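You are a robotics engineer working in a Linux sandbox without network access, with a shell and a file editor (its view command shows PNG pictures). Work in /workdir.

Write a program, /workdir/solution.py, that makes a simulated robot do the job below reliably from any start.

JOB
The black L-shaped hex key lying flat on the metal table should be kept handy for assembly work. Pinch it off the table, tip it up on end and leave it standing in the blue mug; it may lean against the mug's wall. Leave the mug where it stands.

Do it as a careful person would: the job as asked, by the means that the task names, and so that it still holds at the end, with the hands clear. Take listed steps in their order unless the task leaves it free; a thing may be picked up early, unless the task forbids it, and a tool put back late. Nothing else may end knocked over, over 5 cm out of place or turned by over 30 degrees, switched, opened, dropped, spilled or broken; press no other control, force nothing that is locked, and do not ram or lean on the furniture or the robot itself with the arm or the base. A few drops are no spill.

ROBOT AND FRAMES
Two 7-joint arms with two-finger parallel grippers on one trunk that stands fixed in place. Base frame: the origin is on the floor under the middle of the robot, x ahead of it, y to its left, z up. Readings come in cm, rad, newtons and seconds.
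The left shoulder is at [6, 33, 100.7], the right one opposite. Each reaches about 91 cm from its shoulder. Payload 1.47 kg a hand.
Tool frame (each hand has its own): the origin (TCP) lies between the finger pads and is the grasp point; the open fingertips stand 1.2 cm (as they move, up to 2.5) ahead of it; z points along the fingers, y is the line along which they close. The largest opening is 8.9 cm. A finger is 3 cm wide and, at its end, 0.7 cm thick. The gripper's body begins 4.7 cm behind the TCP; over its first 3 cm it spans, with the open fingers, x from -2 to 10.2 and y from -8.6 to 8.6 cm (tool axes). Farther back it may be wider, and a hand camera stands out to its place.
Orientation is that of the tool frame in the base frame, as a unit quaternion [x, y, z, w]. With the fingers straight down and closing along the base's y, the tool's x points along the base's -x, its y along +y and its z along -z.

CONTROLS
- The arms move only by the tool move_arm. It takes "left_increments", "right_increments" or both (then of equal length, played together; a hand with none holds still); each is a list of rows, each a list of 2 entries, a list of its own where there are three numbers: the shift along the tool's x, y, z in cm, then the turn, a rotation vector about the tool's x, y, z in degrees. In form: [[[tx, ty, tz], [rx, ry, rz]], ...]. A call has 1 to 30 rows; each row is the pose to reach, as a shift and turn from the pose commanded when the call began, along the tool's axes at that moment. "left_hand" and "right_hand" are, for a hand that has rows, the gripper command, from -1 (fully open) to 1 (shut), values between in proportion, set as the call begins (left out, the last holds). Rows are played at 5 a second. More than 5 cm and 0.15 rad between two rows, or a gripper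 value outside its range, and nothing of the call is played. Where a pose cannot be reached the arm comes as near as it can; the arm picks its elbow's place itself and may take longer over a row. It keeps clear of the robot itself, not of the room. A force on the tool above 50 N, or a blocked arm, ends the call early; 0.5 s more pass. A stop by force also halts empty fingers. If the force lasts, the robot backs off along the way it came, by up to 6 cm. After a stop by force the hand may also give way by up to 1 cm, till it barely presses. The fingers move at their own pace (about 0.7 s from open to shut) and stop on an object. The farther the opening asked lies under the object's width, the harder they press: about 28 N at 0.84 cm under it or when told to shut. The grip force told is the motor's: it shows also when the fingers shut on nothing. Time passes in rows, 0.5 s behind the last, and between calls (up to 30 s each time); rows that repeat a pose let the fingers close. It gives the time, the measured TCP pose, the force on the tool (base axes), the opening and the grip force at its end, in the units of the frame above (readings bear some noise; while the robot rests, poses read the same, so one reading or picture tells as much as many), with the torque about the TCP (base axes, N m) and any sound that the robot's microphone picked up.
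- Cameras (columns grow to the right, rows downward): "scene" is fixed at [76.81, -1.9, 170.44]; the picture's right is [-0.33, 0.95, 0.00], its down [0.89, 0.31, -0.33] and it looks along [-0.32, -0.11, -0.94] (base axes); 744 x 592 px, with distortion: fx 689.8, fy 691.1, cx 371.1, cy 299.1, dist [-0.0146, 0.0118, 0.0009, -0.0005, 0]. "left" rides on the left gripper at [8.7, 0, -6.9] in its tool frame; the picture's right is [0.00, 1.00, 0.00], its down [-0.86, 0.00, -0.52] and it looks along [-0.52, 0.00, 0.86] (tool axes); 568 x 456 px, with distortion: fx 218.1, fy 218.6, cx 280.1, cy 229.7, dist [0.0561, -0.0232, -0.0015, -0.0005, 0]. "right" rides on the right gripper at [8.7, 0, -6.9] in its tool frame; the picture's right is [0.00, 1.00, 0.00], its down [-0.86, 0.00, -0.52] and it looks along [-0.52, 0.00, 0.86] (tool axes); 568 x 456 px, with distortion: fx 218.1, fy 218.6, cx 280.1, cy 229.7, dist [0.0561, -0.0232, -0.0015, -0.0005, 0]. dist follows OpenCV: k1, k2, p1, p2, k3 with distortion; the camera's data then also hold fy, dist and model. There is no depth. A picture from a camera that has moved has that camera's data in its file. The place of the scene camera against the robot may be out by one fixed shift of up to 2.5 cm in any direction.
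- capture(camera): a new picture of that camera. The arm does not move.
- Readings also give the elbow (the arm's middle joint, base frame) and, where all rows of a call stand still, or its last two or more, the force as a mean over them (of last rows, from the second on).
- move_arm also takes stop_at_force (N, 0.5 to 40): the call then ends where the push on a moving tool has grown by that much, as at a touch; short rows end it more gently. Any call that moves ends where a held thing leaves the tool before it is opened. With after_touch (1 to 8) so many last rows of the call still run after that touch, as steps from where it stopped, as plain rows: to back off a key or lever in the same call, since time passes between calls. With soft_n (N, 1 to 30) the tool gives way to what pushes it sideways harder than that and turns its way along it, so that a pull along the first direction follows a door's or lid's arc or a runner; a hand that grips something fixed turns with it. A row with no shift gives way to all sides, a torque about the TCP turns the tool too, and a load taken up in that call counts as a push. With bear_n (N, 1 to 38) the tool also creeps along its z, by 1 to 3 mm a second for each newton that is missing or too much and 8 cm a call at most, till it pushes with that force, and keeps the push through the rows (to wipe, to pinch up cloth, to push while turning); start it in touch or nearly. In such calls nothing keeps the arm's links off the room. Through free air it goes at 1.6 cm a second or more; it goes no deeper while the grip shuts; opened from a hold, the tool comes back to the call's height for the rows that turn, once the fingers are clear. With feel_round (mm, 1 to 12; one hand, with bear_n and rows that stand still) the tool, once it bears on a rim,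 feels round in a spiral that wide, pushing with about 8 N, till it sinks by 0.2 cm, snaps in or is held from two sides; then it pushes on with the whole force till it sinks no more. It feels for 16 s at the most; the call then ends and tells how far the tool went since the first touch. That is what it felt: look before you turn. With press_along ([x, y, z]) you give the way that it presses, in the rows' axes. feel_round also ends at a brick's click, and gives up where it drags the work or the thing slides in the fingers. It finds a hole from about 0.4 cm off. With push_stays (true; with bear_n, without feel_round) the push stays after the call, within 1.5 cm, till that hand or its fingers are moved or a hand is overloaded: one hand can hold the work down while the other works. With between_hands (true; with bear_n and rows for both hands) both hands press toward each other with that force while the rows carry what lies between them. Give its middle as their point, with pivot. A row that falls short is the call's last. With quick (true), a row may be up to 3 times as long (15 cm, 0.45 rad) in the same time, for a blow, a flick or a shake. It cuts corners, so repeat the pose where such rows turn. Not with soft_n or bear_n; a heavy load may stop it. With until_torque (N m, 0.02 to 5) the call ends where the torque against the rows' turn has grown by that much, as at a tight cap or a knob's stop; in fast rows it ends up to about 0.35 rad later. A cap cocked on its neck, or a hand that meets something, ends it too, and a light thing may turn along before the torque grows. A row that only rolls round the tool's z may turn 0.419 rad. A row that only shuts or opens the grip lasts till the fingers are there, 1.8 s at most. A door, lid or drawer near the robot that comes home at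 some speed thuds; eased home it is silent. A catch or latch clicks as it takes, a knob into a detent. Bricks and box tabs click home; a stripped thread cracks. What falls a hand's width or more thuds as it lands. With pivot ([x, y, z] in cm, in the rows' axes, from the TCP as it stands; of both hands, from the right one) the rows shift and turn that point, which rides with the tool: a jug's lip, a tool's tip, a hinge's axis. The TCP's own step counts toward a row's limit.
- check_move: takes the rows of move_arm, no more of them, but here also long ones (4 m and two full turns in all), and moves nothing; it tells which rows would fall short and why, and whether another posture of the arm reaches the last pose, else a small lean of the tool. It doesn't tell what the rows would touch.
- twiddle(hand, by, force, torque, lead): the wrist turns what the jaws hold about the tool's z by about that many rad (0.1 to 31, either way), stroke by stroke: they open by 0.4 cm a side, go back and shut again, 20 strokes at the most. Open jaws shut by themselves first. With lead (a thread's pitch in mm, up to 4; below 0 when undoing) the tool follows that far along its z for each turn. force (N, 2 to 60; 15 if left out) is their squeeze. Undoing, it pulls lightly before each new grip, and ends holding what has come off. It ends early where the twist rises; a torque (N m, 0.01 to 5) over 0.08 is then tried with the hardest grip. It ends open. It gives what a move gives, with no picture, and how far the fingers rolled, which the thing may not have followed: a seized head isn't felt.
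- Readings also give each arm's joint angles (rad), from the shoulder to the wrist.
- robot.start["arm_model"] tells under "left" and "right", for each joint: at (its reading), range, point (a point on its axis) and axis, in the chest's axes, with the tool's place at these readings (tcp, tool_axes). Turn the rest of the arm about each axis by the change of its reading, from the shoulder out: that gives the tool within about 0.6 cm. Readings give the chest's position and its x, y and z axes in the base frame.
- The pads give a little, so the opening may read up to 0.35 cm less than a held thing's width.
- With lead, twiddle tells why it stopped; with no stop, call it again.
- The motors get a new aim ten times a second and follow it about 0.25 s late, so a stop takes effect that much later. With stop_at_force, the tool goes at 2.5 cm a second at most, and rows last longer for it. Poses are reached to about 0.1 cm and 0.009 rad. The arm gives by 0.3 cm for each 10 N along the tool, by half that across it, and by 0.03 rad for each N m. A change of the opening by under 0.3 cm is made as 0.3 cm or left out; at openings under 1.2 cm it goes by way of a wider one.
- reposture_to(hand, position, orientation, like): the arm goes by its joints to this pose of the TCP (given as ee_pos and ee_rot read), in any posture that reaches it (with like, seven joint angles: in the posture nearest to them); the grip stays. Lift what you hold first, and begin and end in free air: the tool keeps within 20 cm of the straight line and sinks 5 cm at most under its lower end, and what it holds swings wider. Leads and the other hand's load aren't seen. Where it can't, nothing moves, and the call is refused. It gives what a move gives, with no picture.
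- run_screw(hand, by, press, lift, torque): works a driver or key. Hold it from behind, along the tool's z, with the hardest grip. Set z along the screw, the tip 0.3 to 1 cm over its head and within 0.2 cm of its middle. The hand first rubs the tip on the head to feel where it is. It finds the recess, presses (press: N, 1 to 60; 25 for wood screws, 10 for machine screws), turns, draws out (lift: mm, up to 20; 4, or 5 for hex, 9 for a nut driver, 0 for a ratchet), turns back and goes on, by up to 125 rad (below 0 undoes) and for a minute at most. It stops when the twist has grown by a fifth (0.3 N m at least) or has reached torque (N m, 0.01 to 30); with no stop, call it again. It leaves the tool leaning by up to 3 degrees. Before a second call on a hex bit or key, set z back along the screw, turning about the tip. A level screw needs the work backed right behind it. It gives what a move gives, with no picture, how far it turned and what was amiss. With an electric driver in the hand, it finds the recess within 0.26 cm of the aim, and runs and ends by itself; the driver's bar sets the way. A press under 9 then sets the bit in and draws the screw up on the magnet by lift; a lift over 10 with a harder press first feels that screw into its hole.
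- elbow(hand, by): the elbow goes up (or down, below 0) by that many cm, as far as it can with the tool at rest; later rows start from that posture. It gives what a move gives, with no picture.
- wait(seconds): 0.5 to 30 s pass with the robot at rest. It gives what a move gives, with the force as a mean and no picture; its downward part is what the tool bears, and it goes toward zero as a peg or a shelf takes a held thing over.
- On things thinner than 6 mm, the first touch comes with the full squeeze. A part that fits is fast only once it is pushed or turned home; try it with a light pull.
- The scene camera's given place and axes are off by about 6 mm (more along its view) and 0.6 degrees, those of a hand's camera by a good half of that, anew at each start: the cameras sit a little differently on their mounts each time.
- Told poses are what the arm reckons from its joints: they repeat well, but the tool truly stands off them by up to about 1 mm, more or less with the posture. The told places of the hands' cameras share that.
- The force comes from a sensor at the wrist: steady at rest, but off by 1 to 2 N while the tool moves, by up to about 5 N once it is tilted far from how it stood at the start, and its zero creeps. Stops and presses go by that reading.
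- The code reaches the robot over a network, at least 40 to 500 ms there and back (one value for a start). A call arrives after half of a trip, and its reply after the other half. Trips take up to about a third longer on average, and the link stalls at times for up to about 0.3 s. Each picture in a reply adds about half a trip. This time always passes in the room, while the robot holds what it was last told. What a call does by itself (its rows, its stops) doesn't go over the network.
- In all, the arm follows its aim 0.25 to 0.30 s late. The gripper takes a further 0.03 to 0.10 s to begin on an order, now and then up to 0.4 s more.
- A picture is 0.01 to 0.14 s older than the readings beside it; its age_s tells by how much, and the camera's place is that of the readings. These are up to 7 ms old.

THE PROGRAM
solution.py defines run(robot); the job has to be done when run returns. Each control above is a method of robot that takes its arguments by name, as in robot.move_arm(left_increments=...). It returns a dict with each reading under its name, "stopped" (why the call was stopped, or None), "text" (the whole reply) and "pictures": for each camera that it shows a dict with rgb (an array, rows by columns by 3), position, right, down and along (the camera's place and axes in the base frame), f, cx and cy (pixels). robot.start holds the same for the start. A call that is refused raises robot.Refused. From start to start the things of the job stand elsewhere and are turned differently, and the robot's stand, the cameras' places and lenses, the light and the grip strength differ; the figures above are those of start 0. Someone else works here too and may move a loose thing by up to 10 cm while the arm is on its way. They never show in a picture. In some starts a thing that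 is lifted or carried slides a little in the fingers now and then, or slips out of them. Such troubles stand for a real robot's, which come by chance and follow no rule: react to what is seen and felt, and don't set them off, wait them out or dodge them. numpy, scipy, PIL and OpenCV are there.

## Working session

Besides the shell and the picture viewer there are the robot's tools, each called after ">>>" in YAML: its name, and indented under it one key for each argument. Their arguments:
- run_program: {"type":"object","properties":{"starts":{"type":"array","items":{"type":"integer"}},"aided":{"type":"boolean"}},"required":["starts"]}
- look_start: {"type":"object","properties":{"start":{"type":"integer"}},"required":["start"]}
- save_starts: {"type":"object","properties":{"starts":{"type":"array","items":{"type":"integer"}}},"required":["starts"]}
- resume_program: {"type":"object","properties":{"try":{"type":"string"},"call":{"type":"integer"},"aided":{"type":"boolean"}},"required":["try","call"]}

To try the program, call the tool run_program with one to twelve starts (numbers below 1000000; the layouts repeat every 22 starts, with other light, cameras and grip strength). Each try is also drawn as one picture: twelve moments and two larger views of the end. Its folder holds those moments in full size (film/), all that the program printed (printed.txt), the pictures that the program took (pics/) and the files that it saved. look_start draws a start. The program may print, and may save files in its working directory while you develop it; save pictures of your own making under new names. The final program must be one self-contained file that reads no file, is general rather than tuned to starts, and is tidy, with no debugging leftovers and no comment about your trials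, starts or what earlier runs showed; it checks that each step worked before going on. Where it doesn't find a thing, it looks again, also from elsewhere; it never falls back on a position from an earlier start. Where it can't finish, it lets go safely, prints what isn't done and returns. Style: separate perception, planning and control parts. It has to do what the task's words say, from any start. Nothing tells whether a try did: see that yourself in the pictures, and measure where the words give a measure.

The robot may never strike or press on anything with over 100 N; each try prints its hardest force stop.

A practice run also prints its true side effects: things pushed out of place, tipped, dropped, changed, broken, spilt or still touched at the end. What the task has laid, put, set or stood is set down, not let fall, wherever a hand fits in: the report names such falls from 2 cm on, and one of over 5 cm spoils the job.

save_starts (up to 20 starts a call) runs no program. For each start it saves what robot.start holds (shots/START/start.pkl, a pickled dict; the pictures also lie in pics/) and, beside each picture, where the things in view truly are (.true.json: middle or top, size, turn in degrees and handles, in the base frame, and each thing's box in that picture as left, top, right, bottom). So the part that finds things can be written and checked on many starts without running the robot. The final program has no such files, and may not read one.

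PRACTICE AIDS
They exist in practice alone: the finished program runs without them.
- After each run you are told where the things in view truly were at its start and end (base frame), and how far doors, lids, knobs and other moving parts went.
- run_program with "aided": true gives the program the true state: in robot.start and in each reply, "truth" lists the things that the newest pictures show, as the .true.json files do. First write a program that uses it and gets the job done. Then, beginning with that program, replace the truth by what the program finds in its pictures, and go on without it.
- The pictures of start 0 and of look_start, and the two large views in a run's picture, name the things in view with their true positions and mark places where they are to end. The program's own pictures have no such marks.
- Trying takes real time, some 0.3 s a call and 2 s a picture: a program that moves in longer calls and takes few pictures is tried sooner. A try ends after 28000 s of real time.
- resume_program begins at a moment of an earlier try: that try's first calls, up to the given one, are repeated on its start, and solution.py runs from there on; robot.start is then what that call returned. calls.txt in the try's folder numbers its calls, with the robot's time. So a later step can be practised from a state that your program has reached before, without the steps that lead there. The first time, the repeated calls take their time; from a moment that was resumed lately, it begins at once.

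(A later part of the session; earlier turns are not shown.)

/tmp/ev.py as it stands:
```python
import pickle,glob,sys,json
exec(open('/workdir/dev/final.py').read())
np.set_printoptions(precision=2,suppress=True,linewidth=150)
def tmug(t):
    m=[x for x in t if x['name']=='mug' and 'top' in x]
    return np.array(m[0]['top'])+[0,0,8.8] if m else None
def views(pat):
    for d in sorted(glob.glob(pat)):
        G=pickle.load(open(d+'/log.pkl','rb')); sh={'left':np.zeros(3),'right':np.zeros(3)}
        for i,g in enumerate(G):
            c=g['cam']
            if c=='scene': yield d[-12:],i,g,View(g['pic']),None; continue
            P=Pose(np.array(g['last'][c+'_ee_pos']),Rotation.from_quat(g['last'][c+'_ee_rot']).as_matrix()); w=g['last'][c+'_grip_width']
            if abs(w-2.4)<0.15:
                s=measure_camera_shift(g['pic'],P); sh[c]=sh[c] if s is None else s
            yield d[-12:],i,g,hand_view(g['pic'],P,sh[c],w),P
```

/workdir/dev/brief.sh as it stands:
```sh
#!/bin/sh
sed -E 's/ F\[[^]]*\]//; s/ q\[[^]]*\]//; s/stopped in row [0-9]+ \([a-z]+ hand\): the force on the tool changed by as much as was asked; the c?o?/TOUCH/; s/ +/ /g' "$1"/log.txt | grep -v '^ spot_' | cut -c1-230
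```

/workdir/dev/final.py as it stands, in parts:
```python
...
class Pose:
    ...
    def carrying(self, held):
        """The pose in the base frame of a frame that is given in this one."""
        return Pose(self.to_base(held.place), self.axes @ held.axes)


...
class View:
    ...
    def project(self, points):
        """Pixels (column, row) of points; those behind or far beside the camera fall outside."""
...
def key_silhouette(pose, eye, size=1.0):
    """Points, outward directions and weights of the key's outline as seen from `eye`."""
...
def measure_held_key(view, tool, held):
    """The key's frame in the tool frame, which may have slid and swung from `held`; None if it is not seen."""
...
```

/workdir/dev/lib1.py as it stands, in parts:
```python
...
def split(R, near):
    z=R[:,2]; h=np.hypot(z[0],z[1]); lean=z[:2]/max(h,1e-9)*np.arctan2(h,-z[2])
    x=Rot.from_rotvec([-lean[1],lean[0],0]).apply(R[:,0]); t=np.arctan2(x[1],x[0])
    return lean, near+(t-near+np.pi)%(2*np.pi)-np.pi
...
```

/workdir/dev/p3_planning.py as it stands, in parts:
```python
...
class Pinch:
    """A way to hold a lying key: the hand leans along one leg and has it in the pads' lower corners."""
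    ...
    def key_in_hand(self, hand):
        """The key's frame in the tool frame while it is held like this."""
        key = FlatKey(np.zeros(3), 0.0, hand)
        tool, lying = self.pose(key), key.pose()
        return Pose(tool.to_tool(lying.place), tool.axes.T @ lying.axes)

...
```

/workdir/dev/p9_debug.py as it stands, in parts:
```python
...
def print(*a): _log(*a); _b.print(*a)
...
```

```bash
cd /workdir; dev/brief.sh runs/009_start8 | sed 's/ MUG .*//' | grep -v 'camera_shift\| pic \|measure_mug.* 0\.[0-3][0-9]*$' | awk '/tip_up/{f=1} f' | head -48
```

```text
 > tip_up
 measure_held_key pose([-2.99 -0.03 0.94] x[0.77 0. 0.64] y[ 0.02 -1. -0.02])
 100 move l n13 f -> [75.7,31.6,95.1] w0.70 KEY [75.7, 32.7, 91.0] y80.0 t40 z[87.6, 94.4]
 103 move l n13 f -> [74.6,32.4,96.3] w0.70 KEY [74.7, 30.6, 92.5] y122.0 t70 z[87.8, 97.2]
 measure_held_key pose([-3. -0.11 0.95] x[0.77 0.01 0.63] y[ 0.02 -1. 0. ])
 > stand_in_mug
 > bring_to_mug
 108 move l n15 f -> [ 76.9, 11.5,107. ] w0.70 KEY [76.5, 9.7, 103.1] y104.0 t71 z[98.3, 107.8]
 measure_held_key pose([-3.02 -0.02 0.94] x[0.78 0.02 0.63] y[-0.01 -1. 0.04])
 measure_mug [76.68 11.11 94.5 ] 0.71
 110 move l n3 f -> [ 76.8, 11.7,104.7] w0.70 KEY [76.5, 9.8, 100.8] y104.0 t71 z[96.1, 105.6]
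 measure_held_key pose([-3.03 0. 0.94] x[0.78 0.02 0.63] y[-0.02 -1. 0.05])
 measure_mug [76.69 11.11 94.5 ] 0.64
 113 move l n3 f -> [ 76.8, 11.8,104.7] w0.70 KEY [76.5, 9.6, 100.9] y102.0 t75 z[96.1, 105.7]
 measure_held_key pose([-3. -0.01 0.95] x[0.77 0.01 0.63] y[-0.02 -1. 0.04])
 measure_mug [76.67 11.12 94.5 ] 0.65
 116 move l n3 f -> [ 76.8, 11.7,104.5] w0.70 KEY [76.5, 9.9, 100.6] y103.0 t71 z[95.8, 105.3]
 measure_held_key pose([-1.99 0.11 1.47] x[ 0.59 -0.01 0.81] y[ 0.02 -1. -0.03])
 measure_mug [76.68 11.08 94.5 ] 0.65
 120 move l n10 f -> [ 76.3, 11.7,106.2] w0.70 KEY [76.3, 10.2, 102.2] y120.0 t66 z[97.5, 106.8]
 measure_held_key pose([-2.88 0.09 1.02] x[ 0.75 -0.01 0.67] y[-0.01 -1. -0.01])
 measure_mug [76.62 11.06 94.5 ] 0.72
 122 move l n2 f -> [ 76.5, 11.5,104.8] w0.70 KEY [76.6, 9.8, 100.8] y118.0 t69 z[96.1, 105.5]
 measure_held_key pose([-3.06 0.08 1.04] x[0.79 0.01 0.62] y[-0.04 -1. 0.06])
 measure_mug [76.64 11.08 94.5 ] 0.72
Setback: the key could not be lined up with the mug.
 > lay_down
 measure_mug [76.81 10.85 94.5 ] 0.52
 129 move l n14 f -> [73.3,20.3,97.7] w0.70 KEY [73.7, 21.5, 93.6] y69.0 t41 z[90.3, 96.9]
 132 move l n13 f -> [70.5,27.9,91.5] w0.70 KEY [71.6, 31.1, 88.8] y45.0 t3 z[88.3, 89.2]
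 134 move l n6 f4.0 -> [70.4,27.8,88.7] w0.70 KEY [71.5, 31.1, 86.0] y45.0 t3 z[85.6, 86.5]
 137 move l n15 f2.5 -> [70.4,27.9,87.9] w0.70 TOUCH KEY [71.6, 31.1, 85.3] y45.0 t3 z[84.9, 85.8]
 lower -0.03
 138 move l n4 f -> [70.4,27.9,87.9] w2.40 KEY [71.6, 31.1, 85.3] y45.0 t0 z[85.0, 85.6]
 141 move l n10 f -> [ 70.4, 27.9,102. ] w2.40 KEY [71.6, 31.1, 85.3] y45.0 t0 z[85.0, 85.6]
 > survey
 145 move l n11 f -> [ 53.7, 42.8,109.4] w2.40 KEY [71.6, 31.1, 85.3] y45.0 t0 z[85.0, 85.6]
 148 move l n10 f -> [ 39. , 55.6,115.6] w2.40 KEY [71.6, 31.1, 85.3] y45.0 t0 z[85.0, 85.6]
 149 repo l n0 f -> [ 39. , 55.6,115.7] w2.40 KEY [71.6, 31.1, 85.3] y45.0 t0 z[85.0, 85.6]
 151 move l n4 f -> [ 39. , 55.6,115.7] w2.40 KEY [71.6, 31.1, 85.3] y45.0 t0 z[85.0, 85.6]
 152 move r n4 f -> [ 39. ,-55.6,115.7] w2.37 KEY [71.6, 31.1, 85.3] y45.0 t0 z[85.0, 85.6]
 measure_key key([72.5,30. ,85.3],45,1) 1.0
 measure_mug [76.77 10.84 94.5 ] 0.64
 > approach
 best_pinch left(1.6,0.0,f0,p45)
 159 move l n12 f -> [ 52.9, 37.8,108.2] w2.40 KEY [71.6, 31.1, 85.3] y45.0 t0 z[85.0, 85.6]
 162 move l n11 f -> [ 65. , 22.4,102. ] w2.40 KEY [71.6, 31.1, 85.3] y45.0 t0 z[85.0, 85.6]
 measure_key key([72.6,30.1,85.3],45,1) 1.0
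```

```bash
cd /workdir; cat > /tmp/slides.py <<'E'
import pickle,glob,re,os,sys,numpy as np
for d in sorted(glob.glob(sys.argv[1]),key=lambda s:int(s.split('start')[1])):
    t=open(d+('/log.txt' if os.path.exists(d+'/log.txt') else '/printed.txt')).read().splitlines()
    holds=[];cur=None
    for l in t:
        m=re.match(r'\s+(\d+) move (\w) n(\d+) f\S* -> \[(.*?)\] w([\d.]+).*KEY \[(.*?)\]',l)
        if not m: continue
        w=float(m.group(5)); p=np.array(eval(m.group(4)),float); k=np.array(eval(m.group(6)),float)
        if 0.4<w<1.1:
            if cur is None: cur=[]; holds.append(cur)
            cur.append((np.linalg.norm(p-k),w))
        else: cur=None
    for h in holds:
        a=np.array(h)
        if np.ptp(a[:,0])>0.3 or np.ptp(a[:,1])>0.025: print(d[5:],np.round(a[:,0],1),np.unique(a[:,1]))
E
python3 /tmp/slides.py 'runs/00[6789]_*'; grep -n -B8 -A3 'measure_held_key pose(\[-1.37' runs/007_start4/printed.txt | cut -c1-200 | grep -v measure_mug
```

```text
007_start6 [4.8 4.9 4.8 4.9 4.8 4.8 4.7 4.8] [0.68 0.71]
009_start8 [4.8 4.8 4.8 5.  4.9 4.9 5.  5. ] [0.67 0.7 ]
009_start9 [3.3 3.2 3.3 3.5 3.3 3.4 3.4] [0.71 0.76]
009_start13 [4.8 5.1 5.1 5.1] [0.68 0.72]
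008_start13 [4.9 4.9 4.8 4.8 5.  4.9 5.  4.9] [0.68 0.72]
009_start15 [4.9 4.9 5.1 5.1 5.  5.1 4.9 5. ] [0.68 0.72]
008_start15 [4.8 4.8 4.8 5.  4.9 4.9 4.9 5. ] [0.68 0.72]
008_start21 [4.9 4.9 4.9 4.8 4.8 4.7 4.8 4.7 4.8] [0.59 0.68 0.72]
79-      116 move l n20 f -> [ 71.5, -3.8,106.1] w0.69 F[ 0.8,-1.4,-0.3] q[0.2,0.5,0.4,1.4,0.4,0.5,1.2]  KEY [73.3, -4.8, 101.6] y20.0 t68 z[97.2, 106.0] MUG [73.4, -20.6]
80-      121 move l n20 f -> [ 72.3,-19.5,107.6] w0.69 F[ 0.6,-1.3,-0.1] q[ 0.7, 0.8,-0.1, 1. , 0.4, 0.4, 2.6]  KEY [73.1, -22.2, 103.6] y39.0 t90 z[98.7, 108.5] MUG [73.4, -20.6]
81-      pic 9 left  KEY [73.1, -22.2, 103.6] y39.0 t90 z[98.7, 108.5] MUG [73.4, -20.6]
82-    measure_held_key pose([-2.11  0.04  1.72] x[0.8  0.01 0.6 ] y[ 0.01 -1.    0.01])
85-      123 move l n4 f -> [ 72.4,-18.7,105.2] w0.69 F[ 0.6,-1.5,-0.4] q[ 0.7, 0.8,-0. , 1. , 0.4, 0.4, 2.6]  KEY [73.1, -21.4, 101.2] y47.0 t89 z[96.3, 106.1] MUG [73.4, -20.6]
86-      pic 10 left  KEY [73.1, -21.4, 101.1] y47.0 t89 z[96.3, 106.0] MUG [73.4, -20.6]
87:    measure_held_key pose([-1.37  0.08  2.31] x[0.66 0.   0.75] y[ 0.03 -1.   -0.02])
```

```bash
cd /workdir; grep -B3 -A3 'left the tool' runs/009_start13/log.txt | cut -c1-330 | tail -32; python3 - <<'E'
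import pickle
G=pickle.load(open('/workdir/runs/009_start13/log.pkl','rb'))
for g in G:
    t=g['last'].get('text','')
    if 'left the tool' in t: print(t[:700]); break
print([i for i,g in enumerate(pickle.load(open('/workdir/runs/009_start8/log.pkl','rb'))) if 0.4<g['last']['left_grip_width']<1])
E
```

```text
      52 move l n6 f -> [78.3, 6.4,91.4] w0.00 F[-0.1,-0.2, 0. ] q[-0. , 1. , 0.4, 1. , 0.5, 0.9,-1.4]  KEY [79.7, 7.8, 86.2] y-58.0 t11 z[84.9, 87.4] MUG [63.8, -51.5]
Setback: the key is not in the fingers.
 > survey
      53 move l n17 f -> [78.3, 6.5,92. ] w0.00 F[-0.3, 0.4, 0.3] q[-0. , 1. , 0.4, 1. , 0.5, 0.9,-1.4] stopped in row 1 (left hand): the held thing left the tool; the commanded pose is now the  KEY [79.8, 8.0, 85.3] y-58.0 t0 z[85.0, 85.6] MUG [63.8, -51.5]
      57 move l n20 f10.0 -> [ 77.1,  6.9,101.7] w0.00 F[-0.1, 0.2,-0.1] q[-0. , 0.8, 0.4, 1. , 0.5, 1. ,-1.3]  KEY [79.8, 8.0, 85.3] y-58.0 t0 z[85.0, 85.6] MUG [63.8, -51.5]
      61 move l n14 f10.0 -> [ 76.1,  7.3,108.5] w0.00 F[ 0. , 0.1,-0.1] q[-0. , 0.8, 0.4, 0.9, 0.4, 1.2,-1.2]  KEY [79.8, 8.0, 85.3] y-58.0 t0 z[85.0, 85.6] MUG [63.8, -51.5]
      64 repo l n0 f -> [ 39.1, 55.6,115.7] w0.00 F[ 0. ,-0.2, 0.2] q[-0.6,-0.2,-0. , 1.7,-0. , 1.6,-0.9]  KEY [79.8, 8.0, 85.3] y-58.0 t0 z[85.0, 85.6] MUG [63.8, -51.5]
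--
    measure_mug [ 64.48 -51.81  94.5 ] 0.84
    measure_mug [ 66.51 -39.85  94.5 ] 0.06
      162 move r n17 f -> [72.6, 2.9,94.1] w0.72 F[0.3,0.6,0.2] q[-0.1, 0.9, 0.9, 1.3,-0.9, 0.8, 1.9]  KEY [76.1, 4.0, 91.0] y-29.0 t51 z[87.1, 94.9]
      164 move r n17 f -> [71.8,-0.6,96.3] w0.00 F[0.1,0. ,0.4] q[-0.2, 0.9, 1. , 1.2,-0.5, 0.9, 2.3] stopped in row 10 (right hand): the held thing left the tool; the commanded pose is now th KEY [75.1, 7.7, 85.3] y-57.0 t0 z[85.0, 85.6]
Setback: the key is not in the fingers.
 > survey
      166 move l n4 f -> [ 39. , 55.6,115.7] w2.40 F[-0.1,-0.6, 0.5] q[-0.6,-0.2,-0. , 1.7,-0. , 1.6,-0.9]  KEY [75.1, 7.7, 85.3] y-57.0 t0 z[85.0, 85.6]
--
      260 move r n15 f2.0 -> [71.2, 7.5,87.8] w2.40 F[0.1,0.6,0.7] q[ 0.2, 0.9, 0.7, 1.3,-1.5, 0.8, 1.5] stopped in row 10 (right hand): the force on the tool changed by as much as was asked; the KEY [75.2, 8.9, 85.3] y0.0 t0 z[85.0, 85.6]
    lower -0.05
      262 move r n4 f -> [71.2, 7.5,87.8] w0.72 F[0.3,0.6,0.5] q[ 0.2, 0.9, 0.7, 1.3,-1.5, 0.8, 1.5]  KEY [75.2, 8.9, 85.3] y-1.0 t0 z[85.0, 85.6]
      264 move r n6 f -> [71.2, 7.5,90.7] w0.00 F[0.5,0.5,0.1] q[ 0.2, 0.9, 0.7, 1.3,-1.5, 0.9, 1.5] stopped in row 6 (right hand): the held thing left the tool; the commanded pose is now the KEY [75.0, 8.9, 85.3] y0.0 t0 z[85.0, 85.6]
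Setback: the key is not in the fingers.
 > survey
      265 move l n4 f -> [ 39. , 55.6,115.7] w2.40 F[ 0.1,-0.2, 0.7] q[-0.6,-0.2,-0. , 1.7,-0. , 1.6,-0.9]  KEY [75.0, 8.9, 85.3] y0.0 t0 z[85.0, 85.6]
--
    measure_held_key pose([-2.38 -0.13  1.1 ] x[ 0.65 -0.    0.76] y[-0.05 -1.    0.04])
 > stand_in_mug
 > bring_to_mug
      320 move r n13 f -> [ 68.3,-17.6,106. ] w0.00 F[0.3,0.6,0.6] q[-0.6, 0.6, 1.1, 1.3,-0.3, 1.2, 2.6] stopped in row 12 (right hand): the held thing left the tool; the commanded pose is now th KEY [-2.7, 22.5, 5.3] y-15.0 t7 z[4.6, 6.0]
Setback: the key is not in the fingers.
 > survey
      322 move l n4 f -> [ 39. , 55.6,115.7] w2.40 F[-0.3,-0.2, 0.6] q[-0.6,-0.2,-0. , 1.7,-0. , 1.6,-0.9]  KEY [-13.5, 28.6, 0.3] y-18.0 t0 z[0.0, 0.6]
[11, 12, 13, 14, 15, 16, 17, 18, 19, 20, 24, 25, 29, 30, 31, 32, 33]
```

```bash
cd /workdir; cat > /tmp/t7.py <<'E'
exec(open('/tmp/ev.py').read())
out=[]
for d,ids,pin in (('007_start4',(9,10),(1.1,35)),('009_start8',(16,17,18),(2.1,40))):
    for n,i,g,v,P in views('/workdir/runs/'+d):
        if i in ids and P is not None:
            held=Pinch('left',pin[0],0,0,np.radians(pin[1])).key_in_hand(1)
            h=measure_held_key(v,P,held); im=cv2.resize(np.ascontiguousarray(g['pic']['rgb'][...,::-1]),None,fx=3,fy=3)
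            for hh,c in ((held,(0,255,0)),(h,(0,0,255))):
                if hh is not None:
                    for p in v.project(key_silhouette(P.carrying(hh),v.place)[0]): cv2.circle(im,tuple(((p+0.5)*3).astype(int)),1,c,-1)
            out.append(im[300:900,680:1000]); print(d,i,h and h.place)
cv2.imwrite('/tmp/a.png',np.hstack(out))
E
python3 /tmp/t7.py
```

```text
007_start4 9 [-2.12  0.02  1.72]
007_start4 10 [-2.11  0.02  1.71]
009_start8 16 [-3.   -0.    0.96]
009_start8 17 [-1.85  0.11  1.62]
009_start8 18 [-2.96  0.01  0.95]
```

View /tmp/a.png

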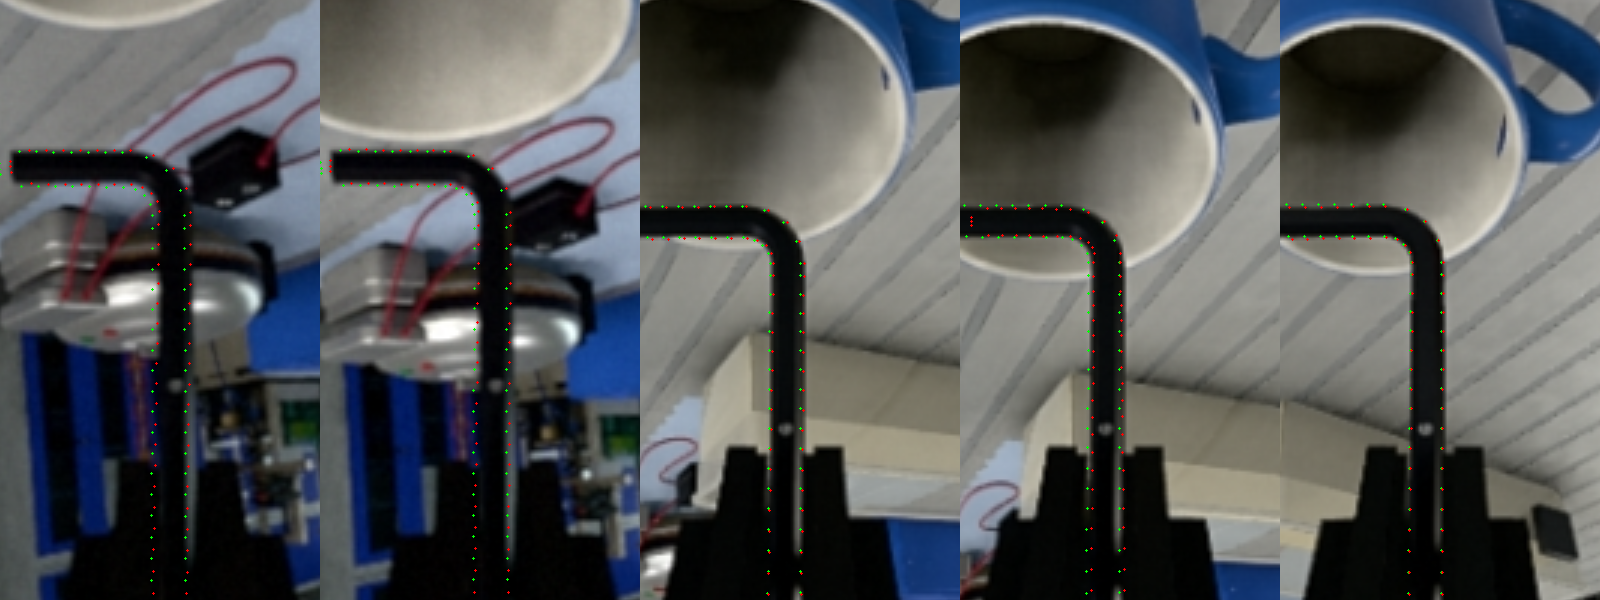

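```bash
cd /workdir/dev; ls -la; cat build.sh; wc -l p*.py; cat p1_geometry.py
```

```text
total 196
drwxr-xr-x 3 agent agent  4096 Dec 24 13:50 .
drwxr-xr-x 7 agent agent  4096 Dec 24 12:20 ..
-rwxr-xr-x 1 agent agent   222 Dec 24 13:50 brief.sh
-rwxr-xr-x 1 agent agent   355 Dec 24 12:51 build.sh
-rw-r--r-- 1 agent agent  1337 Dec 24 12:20 e1.py
-rw-r--r-- 1 agent agent  2039 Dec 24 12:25 e2.py
-rw-r--r-- 1 agent agent  1417 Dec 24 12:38 e3.py
-rw-r--r-- 1 agent agent 64318 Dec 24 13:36 final.py
-rw-r--r-- 1 agent agent  1219 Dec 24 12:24 kin.py
-rw-r--r-- 1 agent agent  1893 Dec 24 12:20 lib0.py
-rw-r--r-- 1 agent agent  1820 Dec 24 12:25 lib1.py
-rw-r--r-- 1 agent agent     0 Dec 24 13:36 log.txt
-rwxr-xr-x 1 agent agent   410 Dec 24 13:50 losses.sh
drwxr-xr-x 2 agent agent  4096 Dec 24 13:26 old
-rw-r--r-- 1 agent agent  5167 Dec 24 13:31 p1_geometry.py
-rw-r--r-- 1 agent agent 15563 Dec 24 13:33 p2_perception.py
-rw-r--r-- 1 agent agent  4628 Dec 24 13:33 p2b_table.py
-rw-r--r-- 1 agent agent  3693 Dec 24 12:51 p2c_hand.py
-rw-r--r-- 1 agent agent 17939 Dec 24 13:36 p3_planning.py
-rw-r--r-- 1 agent agent  4721 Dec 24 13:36 p4_control.py
-rw-r--r-- 1 agent agent 12607 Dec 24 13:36 p5_job.py
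-rw-r--r-- 1 agent agent  3097 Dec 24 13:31 p9_debug.py
#!/bin/sh
cd /workdir/dev
cat p1_geometry.py p2_perception.py p2b_table.py p2c_hand.py p3_planning.py p4_control.py p5_job.py > final.py
if [ "$1" = final ]; then cp final.py ../solution.py; else cat final.py p9_debug.py > ../solution.py; fi
python3 -c "exec(open('/workdir/solution.py').read())"; python3 -m pyflakes final.py 2>/dev/null; wc -l final.py
  137 p1_geometry.py
  302 p2_perception.py
   77 p2b_table.py
   70 p2c_hand.py
  351 p3_planning.py
  102 p4_control.py
  270 p5_job.py
   52 p9_debug.py
 1361 total
"""Pinch the hex key off the table, tip it up and stand it in the blue mug.

The key is pinched near the tip of its long arm with the hand leaning along it. Turning the
hand then hangs the key upright, short leg down, and it is lowered until it touches the mug's
floor. Where no arm can both pinch it that way and reach the mug, the key is first laid down
at a free spot from which one can.

Units are cm and rad; places are in the base frame unless said otherwise.
"""
from dataclasses import dataclass, replace

import cv2
import numpy as np
from scipy import ndimage, optimize
from scipy.spatial.transform import Rotation

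# ======================================================================================
# Dimensions and geometry
# ======================================================================================

PATIENCE = 20                           # setbacks before giving up
SIDES = ("left", "right")
UP = np.array([0.0, 0.0, 1.0])

TABLE_HEIGHT = 85.0                     # nominal; felt with the fingertips at each pinch
CLUTTER_HEIGHT = 14.0                   # assumed for whatever else stands on the table

KEY_LONG, KEY_SHORT = 9.17, 3.27        # along the axis, from each end to the other leg's axis
KEY_BEND, KEY_RADIUS = 0.9, 0.32
MUG_HEIGHT, MUG_FLOOR = 9.5, 0.7
MUG_INNER, MUG_GLAZE, MUG_OUTER = 3.55, 3.74, 3.9   # the white inside ends at MUG_GLAZE
MUG_HANDLE = 7.8                        # how far the handle stands out from the mug's axis

FULL_OPENING, PINCH_OPENING, RELEASE_OPENING = 8.9, 2.4, 1.7
PAD_CORNER = np.array([-1.55, 0.0, 2.55])           # lowest point of a leaning pinch (tool frame)
WRIST_BACK, WRIST_OFFSET, ARM_LENGTH = 24.7, 7.6, 64.9


def heading(angle):
    """Level unit vector(s) with that azimuth."""
    angle = np.asarray(angle, float)
    return np.stack([np.cos(angle), np.sin(angle), np.zeros_like(angle)], axis=-1)


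def azimuth(vector):
    return np.arctan2(vector[..., 1], vector[..., 0])


def wrap(angle):
    return (angle + np.pi) % (2 * np.pi) - np.pi


def length(vector):
    return np.linalg.norm(vector, axis=-1)


def unit(vector):
    return vector / np.maximum(length(vector)[..., None], 1e-9)


def turn(rotation_vector):
    return Rotation.from_rotvec(np.asarray(rotation_vector, float)).as_matrix()


@dataclass(frozen=True)
class Pose:
    """Origin and axes (as columns) of a frame, such as a tool's, or of an array of frames."""
    place: np.ndarray
    axes: np.ndarray

    def __getitem__(self, index):
        return Pose(self.place[index], self.axes[index])

    def to_base(self, points):
        return points @ self.axes.T + self.place

    def to_tool(self, points):
        return (points - self.place) @ self.axes

    def shifted(self, shift):
        return Pose(self.place + shift, self.axes)

    def carrying(self, held):
        """The pose in the base frame of a frame that is given in this one."""
        return Pose(self.to_base(held.place), self.axes @ held.axes)


def finger_edges(opening):
    """Points along the edges of both fingers and their links, one finger after the other (tool frame)."""
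    lines = [((-1.6, 0.7, 2.55), (1.6, 0.7, 2.55))]
    for x in (-1, 1):
        lines += [((1.6 * x, 0.0, 2.55), (1.6 * x, 0.0, -2.3)), ((1.6 * x, 0.7, 2.55), (1.6 * x, 0.7, -2.3)),
                  ((0.75 * x, 1.5, 1.2), (0.75 * x, 1.5, -2.0)), ((1.3 * x, 2.0, -2.0), (1.3 * x, 5.0, -3.7)),
                  ((2.0 * x, 0.0, -4.7), (2.0 * x, 4.0, -4.7))]
    finger = np.vstack([np.linspace(a, b, 12) for a, b in lines]) + [0.0, opening / 2, 0.0]
    return np.vstack([finger, finger * [1, -1, 1]])


def key_outline_axis(step=0.4):
    """Points and tangents of the key's axis from tip to toe, in the key's own frame.

    That frame has its origin at the tip, x along the long arm and y along the short leg.
    """
    straight = np.arange(0.0, KEY_LONG - KEY_BEND, step)
    bend = np.linspace(0.0, np.pi / 2, 5)
    leg = np.linspace(KEY_BEND, KEY_SHORT, 8)[1:]
    points = np.vstack([
        np.outer(straight, [1, 0, 0]),
        [KEY_LONG - KEY_BEND, KEY_BEND, 0] + KEY_BEND * heading(bend - np.pi / 2),
        [KEY_LONG, 0, 0] + np.outer(leg, [0, 1, 0])])
    tangents = heading(np.concatenate([np.zeros(len(straight)), bend, np.full(len(leg), np.pi / 2)]))
    return points, tangents


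KEY_AXIS, KEY_TANGENTS = key_outline_axis()


@dataclass(frozen=True)
class FlatKey:
    """A key (or an array of keys) lying on the table."""
    middle: np.ndarray      # of the long arm's axis
    yaw: float              # from the tip toward the bend
    hand: int               # +1: the short leg points to the left of that

    def point(self, along, across=0.0):
        return (self.middle + (along - KEY_LONG / 2) * heading(self.yaw)
                + across * self.hand * heading(self.yaw + np.pi / 2))

    def corners(self):
        """Tip, heel and toe."""
        return np.array([self.point(0.0), self.point(KEY_LONG), self.point(KEY_LONG, KEY_SHORT)])

    def pose(self):
        x, y = heading(self.yaw), self.hand * heading(self.yaw + np.pi / 2)
        return Pose(self.point(0.0), np.column_stack([x, y, np.cross(x, y)]))
```

```bash
cd /workdir/dev; cat p2_perception.py
```

```text
# ======================================================================================
# Perception
# ======================================================================================

class View:
    """A picture with its camera, whose place is corrected by a shift."""

    def __init__(self, picture, shift=0.0):
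        self.picture = picture
        self.place = np.asarray(picture["position"], float) + shift
        self.axes = np.array([picture[name] for name in ("right", "down", "along")], float).T
        self.rgb = np.asarray(picture["rgb"], np.float32)[:, :, :3]
        self.shown = np.zeros(self.rgb.shape[:2], np.float32)       # 1 where a pixel counts
        self.shown[2:-2, 2:-2] = 1.0
        red, blue = self.rgb[..., 0], self.rgb[..., 2]
        self.light = self.rgb.max(axis=2)
        self.blue = np.clip((blue - red) / (blue + red + 40.0), 0.0, 1.0)

    def project(self, points):
        """Pixels (column, row) of points; those behind or far beside the camera fall outside."""
        local = (points - self.place) @ self.axes
        depth = np.maximum(local[..., 2], 1e-3)
        x, y = local[..., 0] / depth, local[..., 1] / depth
        k1, k2, p1, p2, k3 = self.picture.get("dist", np.zeros(5))
        r2 = np.minimum(x * x + y * y, 3.0)
        radial = 1 + r2 * (k1 + r2 * (k2 + r2 * k3))
        u = x * radial + 2 * p1 * x * y + p2 * (r2 + 2 * x * x)
        v = y * radial + 2 * p2 * x * y + p1 * (r2 + 2 * y * y)
        pixels = np.stack([self.picture["f"] * u + self.picture["cx"],
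                           self.picture.get("fy", self.picture["f"]) * v + self.picture["cy"]], axis=-1)
        return np.clip(pixels, -1e4, 1e4)

    @staticmethod
    def at_pixels(channel, pixels):
        return ndimage.map_coordinates(channel, [pixels[..., 1], pixels[..., 0]], order=1)

    def sample(self, channel, points):
        return self.at_pixels(channel, self.project(points))

    def shows(self, points):
        return self.sample(self.shown, points) > 0.99

    def cover(self, points):
        """The pixels that the convex hull of these points covers."""
        hull = cv2.convexHull(self.project(points).round().astype(np.int32))
        return cv2.fillConvexPoly(np.zeros_like(self.light), hull, 1.0)


class Grid:
    """A level raster over the arms' working area; the first index runs along x."""
    LOW, HIGH = np.array([35.0, -85.0]), np.array([110.0, 85.0])

    def __init__(self, cell):
        self.cell = cell
        self.x, self.y = (np.arange(low, high, cell) for low, high in zip(self.LOW, self.HIGH))

    def points(self, height):
        x, y = np.meshgrid(self.x, self.y, indexing="ij")
        return np.stack([x, y, np.full_like(x, height)], axis=-1)

    def look_up(self, raster, points):
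        index = np.rint((points[..., :2] - self.LOW) / self.cell).astype(int)
        return raster[np.clip(index[..., 0], 0, len(self.x) - 1), np.clip(index[..., 1], 0, len(self.y) - 1)]

    def disk(self, diameter):
        size = int(diameter / self.cell) | 1
        return cv2.getStructuringElement(cv2.MORPH_ELLIPSE, (size, size))

    def grow(self, region, by):
        return cv2.dilate(region.astype(np.uint8), self.disk(2 * by + self.cell)) > 0

    def shrink(self, region, by):
        return ~self.grow(~region, by)


def find_edges(view, channel, pixels, normals, span):
    """Nearest strong rise of the channel along each normal: its offset (px) and its height."""
    steps = np.arange(-span - 1.5, span + 1.51, 0.25)
    lines = pixels[:, None] + steps[:, None] * normals[:, None]
    profile = view.at_pixels(channel, lines)
    slope = ndimage.gaussian_filter1d(profile, 3.0, axis=1, order=1, mode="nearest") * 4.0
    best = np.argmax(slope * np.exp(-0.5 * (steps / (1.5 * span)) ** 2) * (abs(steps) <= span), axis=1)
    near = abs(steps - steps[best][:, None]) <= 1.5
    peak = slope[np.arange(len(best)), best]
    weight = np.maximum(slope - 0.5 * peak[:, None], 0.0) * near
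    offset = (weight * steps).sum(axis=1) / np.maximum(weight.sum(axis=1), 1e-9)
    clear = np.where(near, view.at_pixels(view.shown, lines), 1.0).min(axis=1) > 0.99
    return offset, np.where(clear, np.maximum(peak, 0.0), 0.0)


def dark_inside(view, points, outward):
    """How clearly the picture is darker inside an outline than outside it, for one outline or an array."""
    level = np.log(view.light + 20.0)
    step = view.sample(level, points + 0.15 * outward) - view.sample(level, points - 0.15 * outward)
    return (np.clip(step, -0.5, 0.5) * view.shows(points)).mean(axis=-1)


def fit_outline(targets, start, spread, full_rise, spans):
    """Fit parameters so that model outlines lie on rising edges of pictures.

    `targets` lists (view, channel, outline), where outline(parameters) gives points, outward
    directions and weights. `spread` is how far each parameter may be expected to stray from
    `start`, `full_rise` the slope of an edge that counts fully, and `spans` how far (px) to
    search in each round. Returns the parameters and the share of the outline that was matched.
    """
    start, spread = np.append(start, 0.0), np.append(spread, 0.4)     # last: how blur widens the outline (px)
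    values = start
    for span in spans:
        found = []
        for view, channel, outline in targets:
            points, outward, weights = outline(values[:-1])
            pixels = view.project(points)
            normals = unit(view.project(points + 0.02 * outward) - pixels)
            offset, rise = find_edges(view, channel, pixels, normals, span)
            found.append((pixels + offset[:, None] * normals, normals,
                          weights * np.minimum(rise / full_rise, 1.0), weights * view.shows(points)))
        trust, possible = (np.concatenate([edges[i] for edges in found]) for i in (2, 3))

        def misses(trial, found=found):
            return np.concatenate([((view.project(outline(trial[:-1])[0]) - edges) * normals).sum(axis=1) + trial[-1]
                                   for (view, _, outline), (edges, normals, _, _) in zip(targets, found)])

        def residuals(step, base=values, trust=trust, soft=max(0.25 * span, 0.6), misses=misses):
            miss = misses(base + step * spread)
            robust = np.sign(miss) * soft * np.sqrt(np.log1p((miss / soft) ** 2))
            return np.concatenate([trust * robust, (base - start) / spread + step])

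        values = values + spread * optimize.least_squares(residuals, np.zeros(len(values)), max_nfev=15).x
    matched = trust[abs(misses(values)) < 1.0].sum() / max(possible.sum(), 1e-9)
    return values[:-1], matched


# ---- the key -------------------------------------------------------------------------

def key_silhouette(pose, eye, size=1.0):
    """Points, outward directions and weights of the key's outline as seen from `eye`."""
    axis, tangents = pose.to_base(KEY_AXIS * size), KEY_TANGENTS @ pose.axes.T
    beside = unit(np.cross(tangents, axis - eye))
    points = [axis[1:-1] + sign * KEY_RADIUS * beside[1:-1] for sign in (1, -1)]
    outward = [sign * beside[1:-1] for sign in (1, -1)]
    for end, sign in ((0, -1), (-1, 1)):
        onward, ray = sign * tangents[end], unit(axis[end] - eye)
        over_face = -np.sign(onward @ ray) * unit(ray - onward * (onward @ ray))
        points.append(axis[end] + 0.9 * KEY_RADIUS * over_face + np.outer([-0.1, 0, 0.1], beside[end]))
        outward.append(np.tile(onward, (3, 1)))
    points, outward = np.vstack(points), np.vstack(outward)
    weights = np.ones(len(points))
    weights[-6:] = 2.0
    return points, outward, weights


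def edge_contrast(view, points):
    """The slope that a black thing's edge has at least, before the background at those points."""
    return 0.12 * max(np.percentile(view.sample(view.light, points), 70), 50.0)


def spot_key(view, table_height, front):
    """Best match of a thin black L on a light ground: the key and the match's score (0 to 1).

    A part of it may stick out over the table's front edge, where it hardly shows.
    """
    grid = Grid(0.2)
    cells = grid.points(table_height + KEY_RADIUS)
    shown, light = view.shows(cells), view.sample(view.light, cells)
    ground = cv2.morphologyEx(light * shown, cv2.MORPH_CLOSE, grid.disk(1.7))
    shade, lit, beyond = 1 - light / np.maximum(ground, 1.0), shown & (ground > 55), cells[..., 0] < front
    dark = np.where(beyond, 0.7, lit * np.clip(1.5 * shade - 0.15, 0, 1))
    bare = np.where(beyond, 0.9, lit * np.clip(1.6 - 2 * shade, 0, 1))
    middles = cells[(dark > 0.5) & (dark >= ndimage.maximum_filter(dark, 3) - 0.15) & (cells[..., 0] > front + 0.5)]
    if not len(middles):
        return None, 0.0

    along = np.linspace(0.4, KEY_LONG - KEY_BEND, 10)
    across = np.array([1.2, 2.0, 2.8])
    parts = [(dark, [(u, 0.0) for u in along]),
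             (dark, [(KEY_LONG, v) for v in across]),
             (bare, [(u, v) for u in along[:-1:2] for v in (-1.1, 1.1)]
              + [(KEY_LONG + u, 2.2) for u in (-1.1, 1.1)]),
             (bare, [(-1.0, 0.0), (KEY_LONG + 1.1, 0.0), (KEY_LONG, KEY_SHORT + 1.0), (KEY_LONG, -1.1)])]
    best, best_score = None, 0.0
    for yaw in np.radians(np.arange(-180, 180, 4.0)):
        line = middles[:, None] + np.outer([-3.0, -1.5, 1.5, 3.0], heading(yaw))
        places = middles[grid.look_up(dark, line).mean(axis=1) > 0.4]
        for hand in (1, -1) if len(places) else ():
            keys = FlatKey(places, yaw, hand)
            score = np.prod([np.mean([grid.look_up(raster, keys.point(*spot)) for spot in spots], axis=0)
                             for raster, spots in parts], axis=0)
            if score.max() > best_score:
                best, best_score = FlatKey(places[score.argmax()], yaw, hand), score.max()
    return best, best_score


def measure_key(view, guess, front):
    """Refine a lying key's place and yaw on its outline over the table. Also gives the share matched."""
    points, outward, _ = key_silhouette(guess.pose(), view.place)
    over_table = points[:, 0] > min(front, np.percentile(points[:, 0], 45))

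    def as_key(values):
        return FlatKey(np.array([values[0], values[1], guess.middle[2]]), values[2], guess.hand)

    def outline(values):
        key = as_key(values)
        pose = key.pose().shifted((1 - values[3]) * KEY_LONG / 2 * heading(key.yaw))
        return [part[over_table] for part in key_silhouette(pose, view.place, values[3])]

    values, matched = fit_outline([(view, view.light, outline)], [*guess.middle[:2], guess.yaw, 1.0],
                                  [1.0, 1.0, 0.2, 0.04], edge_contrast(view, points + 0.9 * outward), (5, 3, 2))
    return as_key(values), matched


def find_key(view, table_height, front):
    """The key lying on the table, or None if the picture does not show it."""
    guess, score = spot_key(view, table_height, front)
    if score < 0.5:
        return None
    key, matched = measure_key(view, guess, front)
    return key if matched > 0.8 else None


def track_key(view, guess, front):
    """The key at about the place guessed, even if partly hidden; None if it is not there."""
    points, outward, _ = key_silhouette(guess.pose(), view.place)
    steps = np.arange(-1.5, 1.51, 0.1)
    shifts = np.stack(np.meshgrid(steps, steps, [0.0]), axis=-1).reshape(-1, 3)
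    score = dark_inside(view, points + shifts[:, None], outward) - 0.01 * length(shifts)
    key, matched = measure_key(view, replace(guess, middle=guess.middle + shifts[score.argmax()]), front)
    return key if score.max() > 0.12 and matched > 0.7 else None


# ---- the mug -------------------------------------------------------------------------

def spot_mug(view, table_height):
    """Up to three places where a white round opening seems to have blue around it, the best first."""
    grid = Grid(0.25)
    cells = grid.points(table_height + MUG_HEIGHT)
    pixels = view.project(cells)
    blue, white = (view.at_pixels(channel * view.shown, pixels) for channel in (view.blue, view.rgb[..., 0]))
    middles = cells[(blue < 0.25) & (ndimage.distance_transform_edt(blue < 0.3) * grid.cell < MUG_HANDLE - 2.5)]
    spokes = heading(np.linspace(0, 2 * np.pi, 28, endpoint=False))

    def ring(raster, *radii):
        return np.max([grid.look_up(raster, middles[:, None] + radius * spokes) for radius in radii], axis=0)

    step = np.clip((ring(blue, 3.9, 4.15) - ring(blue, 3.3)) / 0.25, 0, 1)
    lining = np.clip(ring(white, 3.35, 3.6) / 90.0, 0, 1)
    neutral = np.clip(1.5 - ring(blue, 1.5, 2.8) / 0.16, 0, 1)
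    score = (np.sqrt(step) * lining).mean(axis=1) * lining.mean(axis=1) * neutral.mean(axis=1) ** 2
    places = []
    while len(places) < 3 and score.max(initial=0.0) > 0.27:
        places.append(middles[score.argmax()])
        score[length(middles - places[-1]) < 2.5] = 0.0
    return places


def measure_mug(view, guess):
    """Refine the middle of the mug's rim on the outline of its blue glaze. Also gives the share matched."""
    spokes = heading(np.linspace(0, 2 * np.pi, 72, endpoint=False))
    to_eye = (view.place - guess) * [1, 1, 0]
    points, inward = [MUG_GLAZE * spokes], [spokes]
    weights = [np.where(spokes @ to_eye > MUG_OUTER, 1.0, 0.3)]      # at the far side, hardly any blue shows
    if length(to_eye) > 2 * MUG_OUTER:
        for sign in (1, -1):
            flank = heading(azimuth(to_eye) + sign * np.arccos(MUG_OUTER / length(to_eye)))
            points.append(MUG_OUTER * flank - np.outer(np.linspace(1.0, MUG_HEIGHT - 2.0, 12), UP))
            inward.append(np.tile(-flank, (12, 1)))
            weights.append(np.full(12, 0.6))
    points, inward, weights = np.vstack(points), np.vstack(inward), np.concatenate(weights)

    def outline(values):
        return np.append(values, guess[2]) + points, inward, weights

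    values, matched = fit_outline([(view, view.blue, outline)], guess[:2], [1.0, 1.0], 0.04, (5, 3, 2))
    return np.append(values, guess[2]), matched


def find_mug(view, table_height):
    """The middle of the mug's rim, or None if the picture does not show it."""
    fits = [measure_mug(view, guess) for guess in spot_mug(view, table_height)]
    rim, matched = max(fits, key=lambda fit: fit[1], default=(None, 0.0))
    return rim if matched > 0.42 else None


def key_stands_in_mug(view, rim):
    """Whether a black bar shows inside the mug, placed like the upper half of a key that leans on its wall."""
    reach, steps = MUG_INNER - KEY_RADIUS, np.arange(-3.0, 3.1, 0.5)
    heels = np.stack(np.meshgrid(steps, steps, [MUG_FLOOR + KEY_RADIUS - MUG_HEIGHT]), axis=-1).reshape(-1, 1, 3)
    heels = heels[length(heels[:, 0, :2]) < reach]
    tops = np.vstack([radius * heading(np.linspace(0, 2 * np.pi, 72)) for radius in (reach - 0.4, reach)])
    run = (tops - heels) * [1, 1, 0]
    upward = unit(run + np.sqrt(KEY_LONG ** 2 - length(run) ** 2)[..., None] * UP)[..., None, :]
    bars = rim + heels[..., None, :] + (KEY_LONG - np.arange(0.3, 4.6, 0.4))[:, None] * upward

    rays = view.place - bars
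    at_rim = bars + rays * ((rim[2] - bars[..., 2]) / rays[..., 2])[..., None]
    seen = (length(at_rim - rim) < MUG_INNER) & view.shows(bars)
    across = np.cross(upward, unit(rays))
    wall = np.minimum(*(view.sample(view.light, bars + offset * unit(across)) for offset in (-0.65, 0.65)))
    darkness = 1.0 - (view.sample(view.light, bars) + 15.0) / (wall + 15.0)
    shown = 0.4 * length(across) * seen         # how long each piece of a bar appears
    return ((darkness * shown).sum(axis=-1) / np.maximum(shown.sum(axis=-1), 1.5)).max() > 0.48
```

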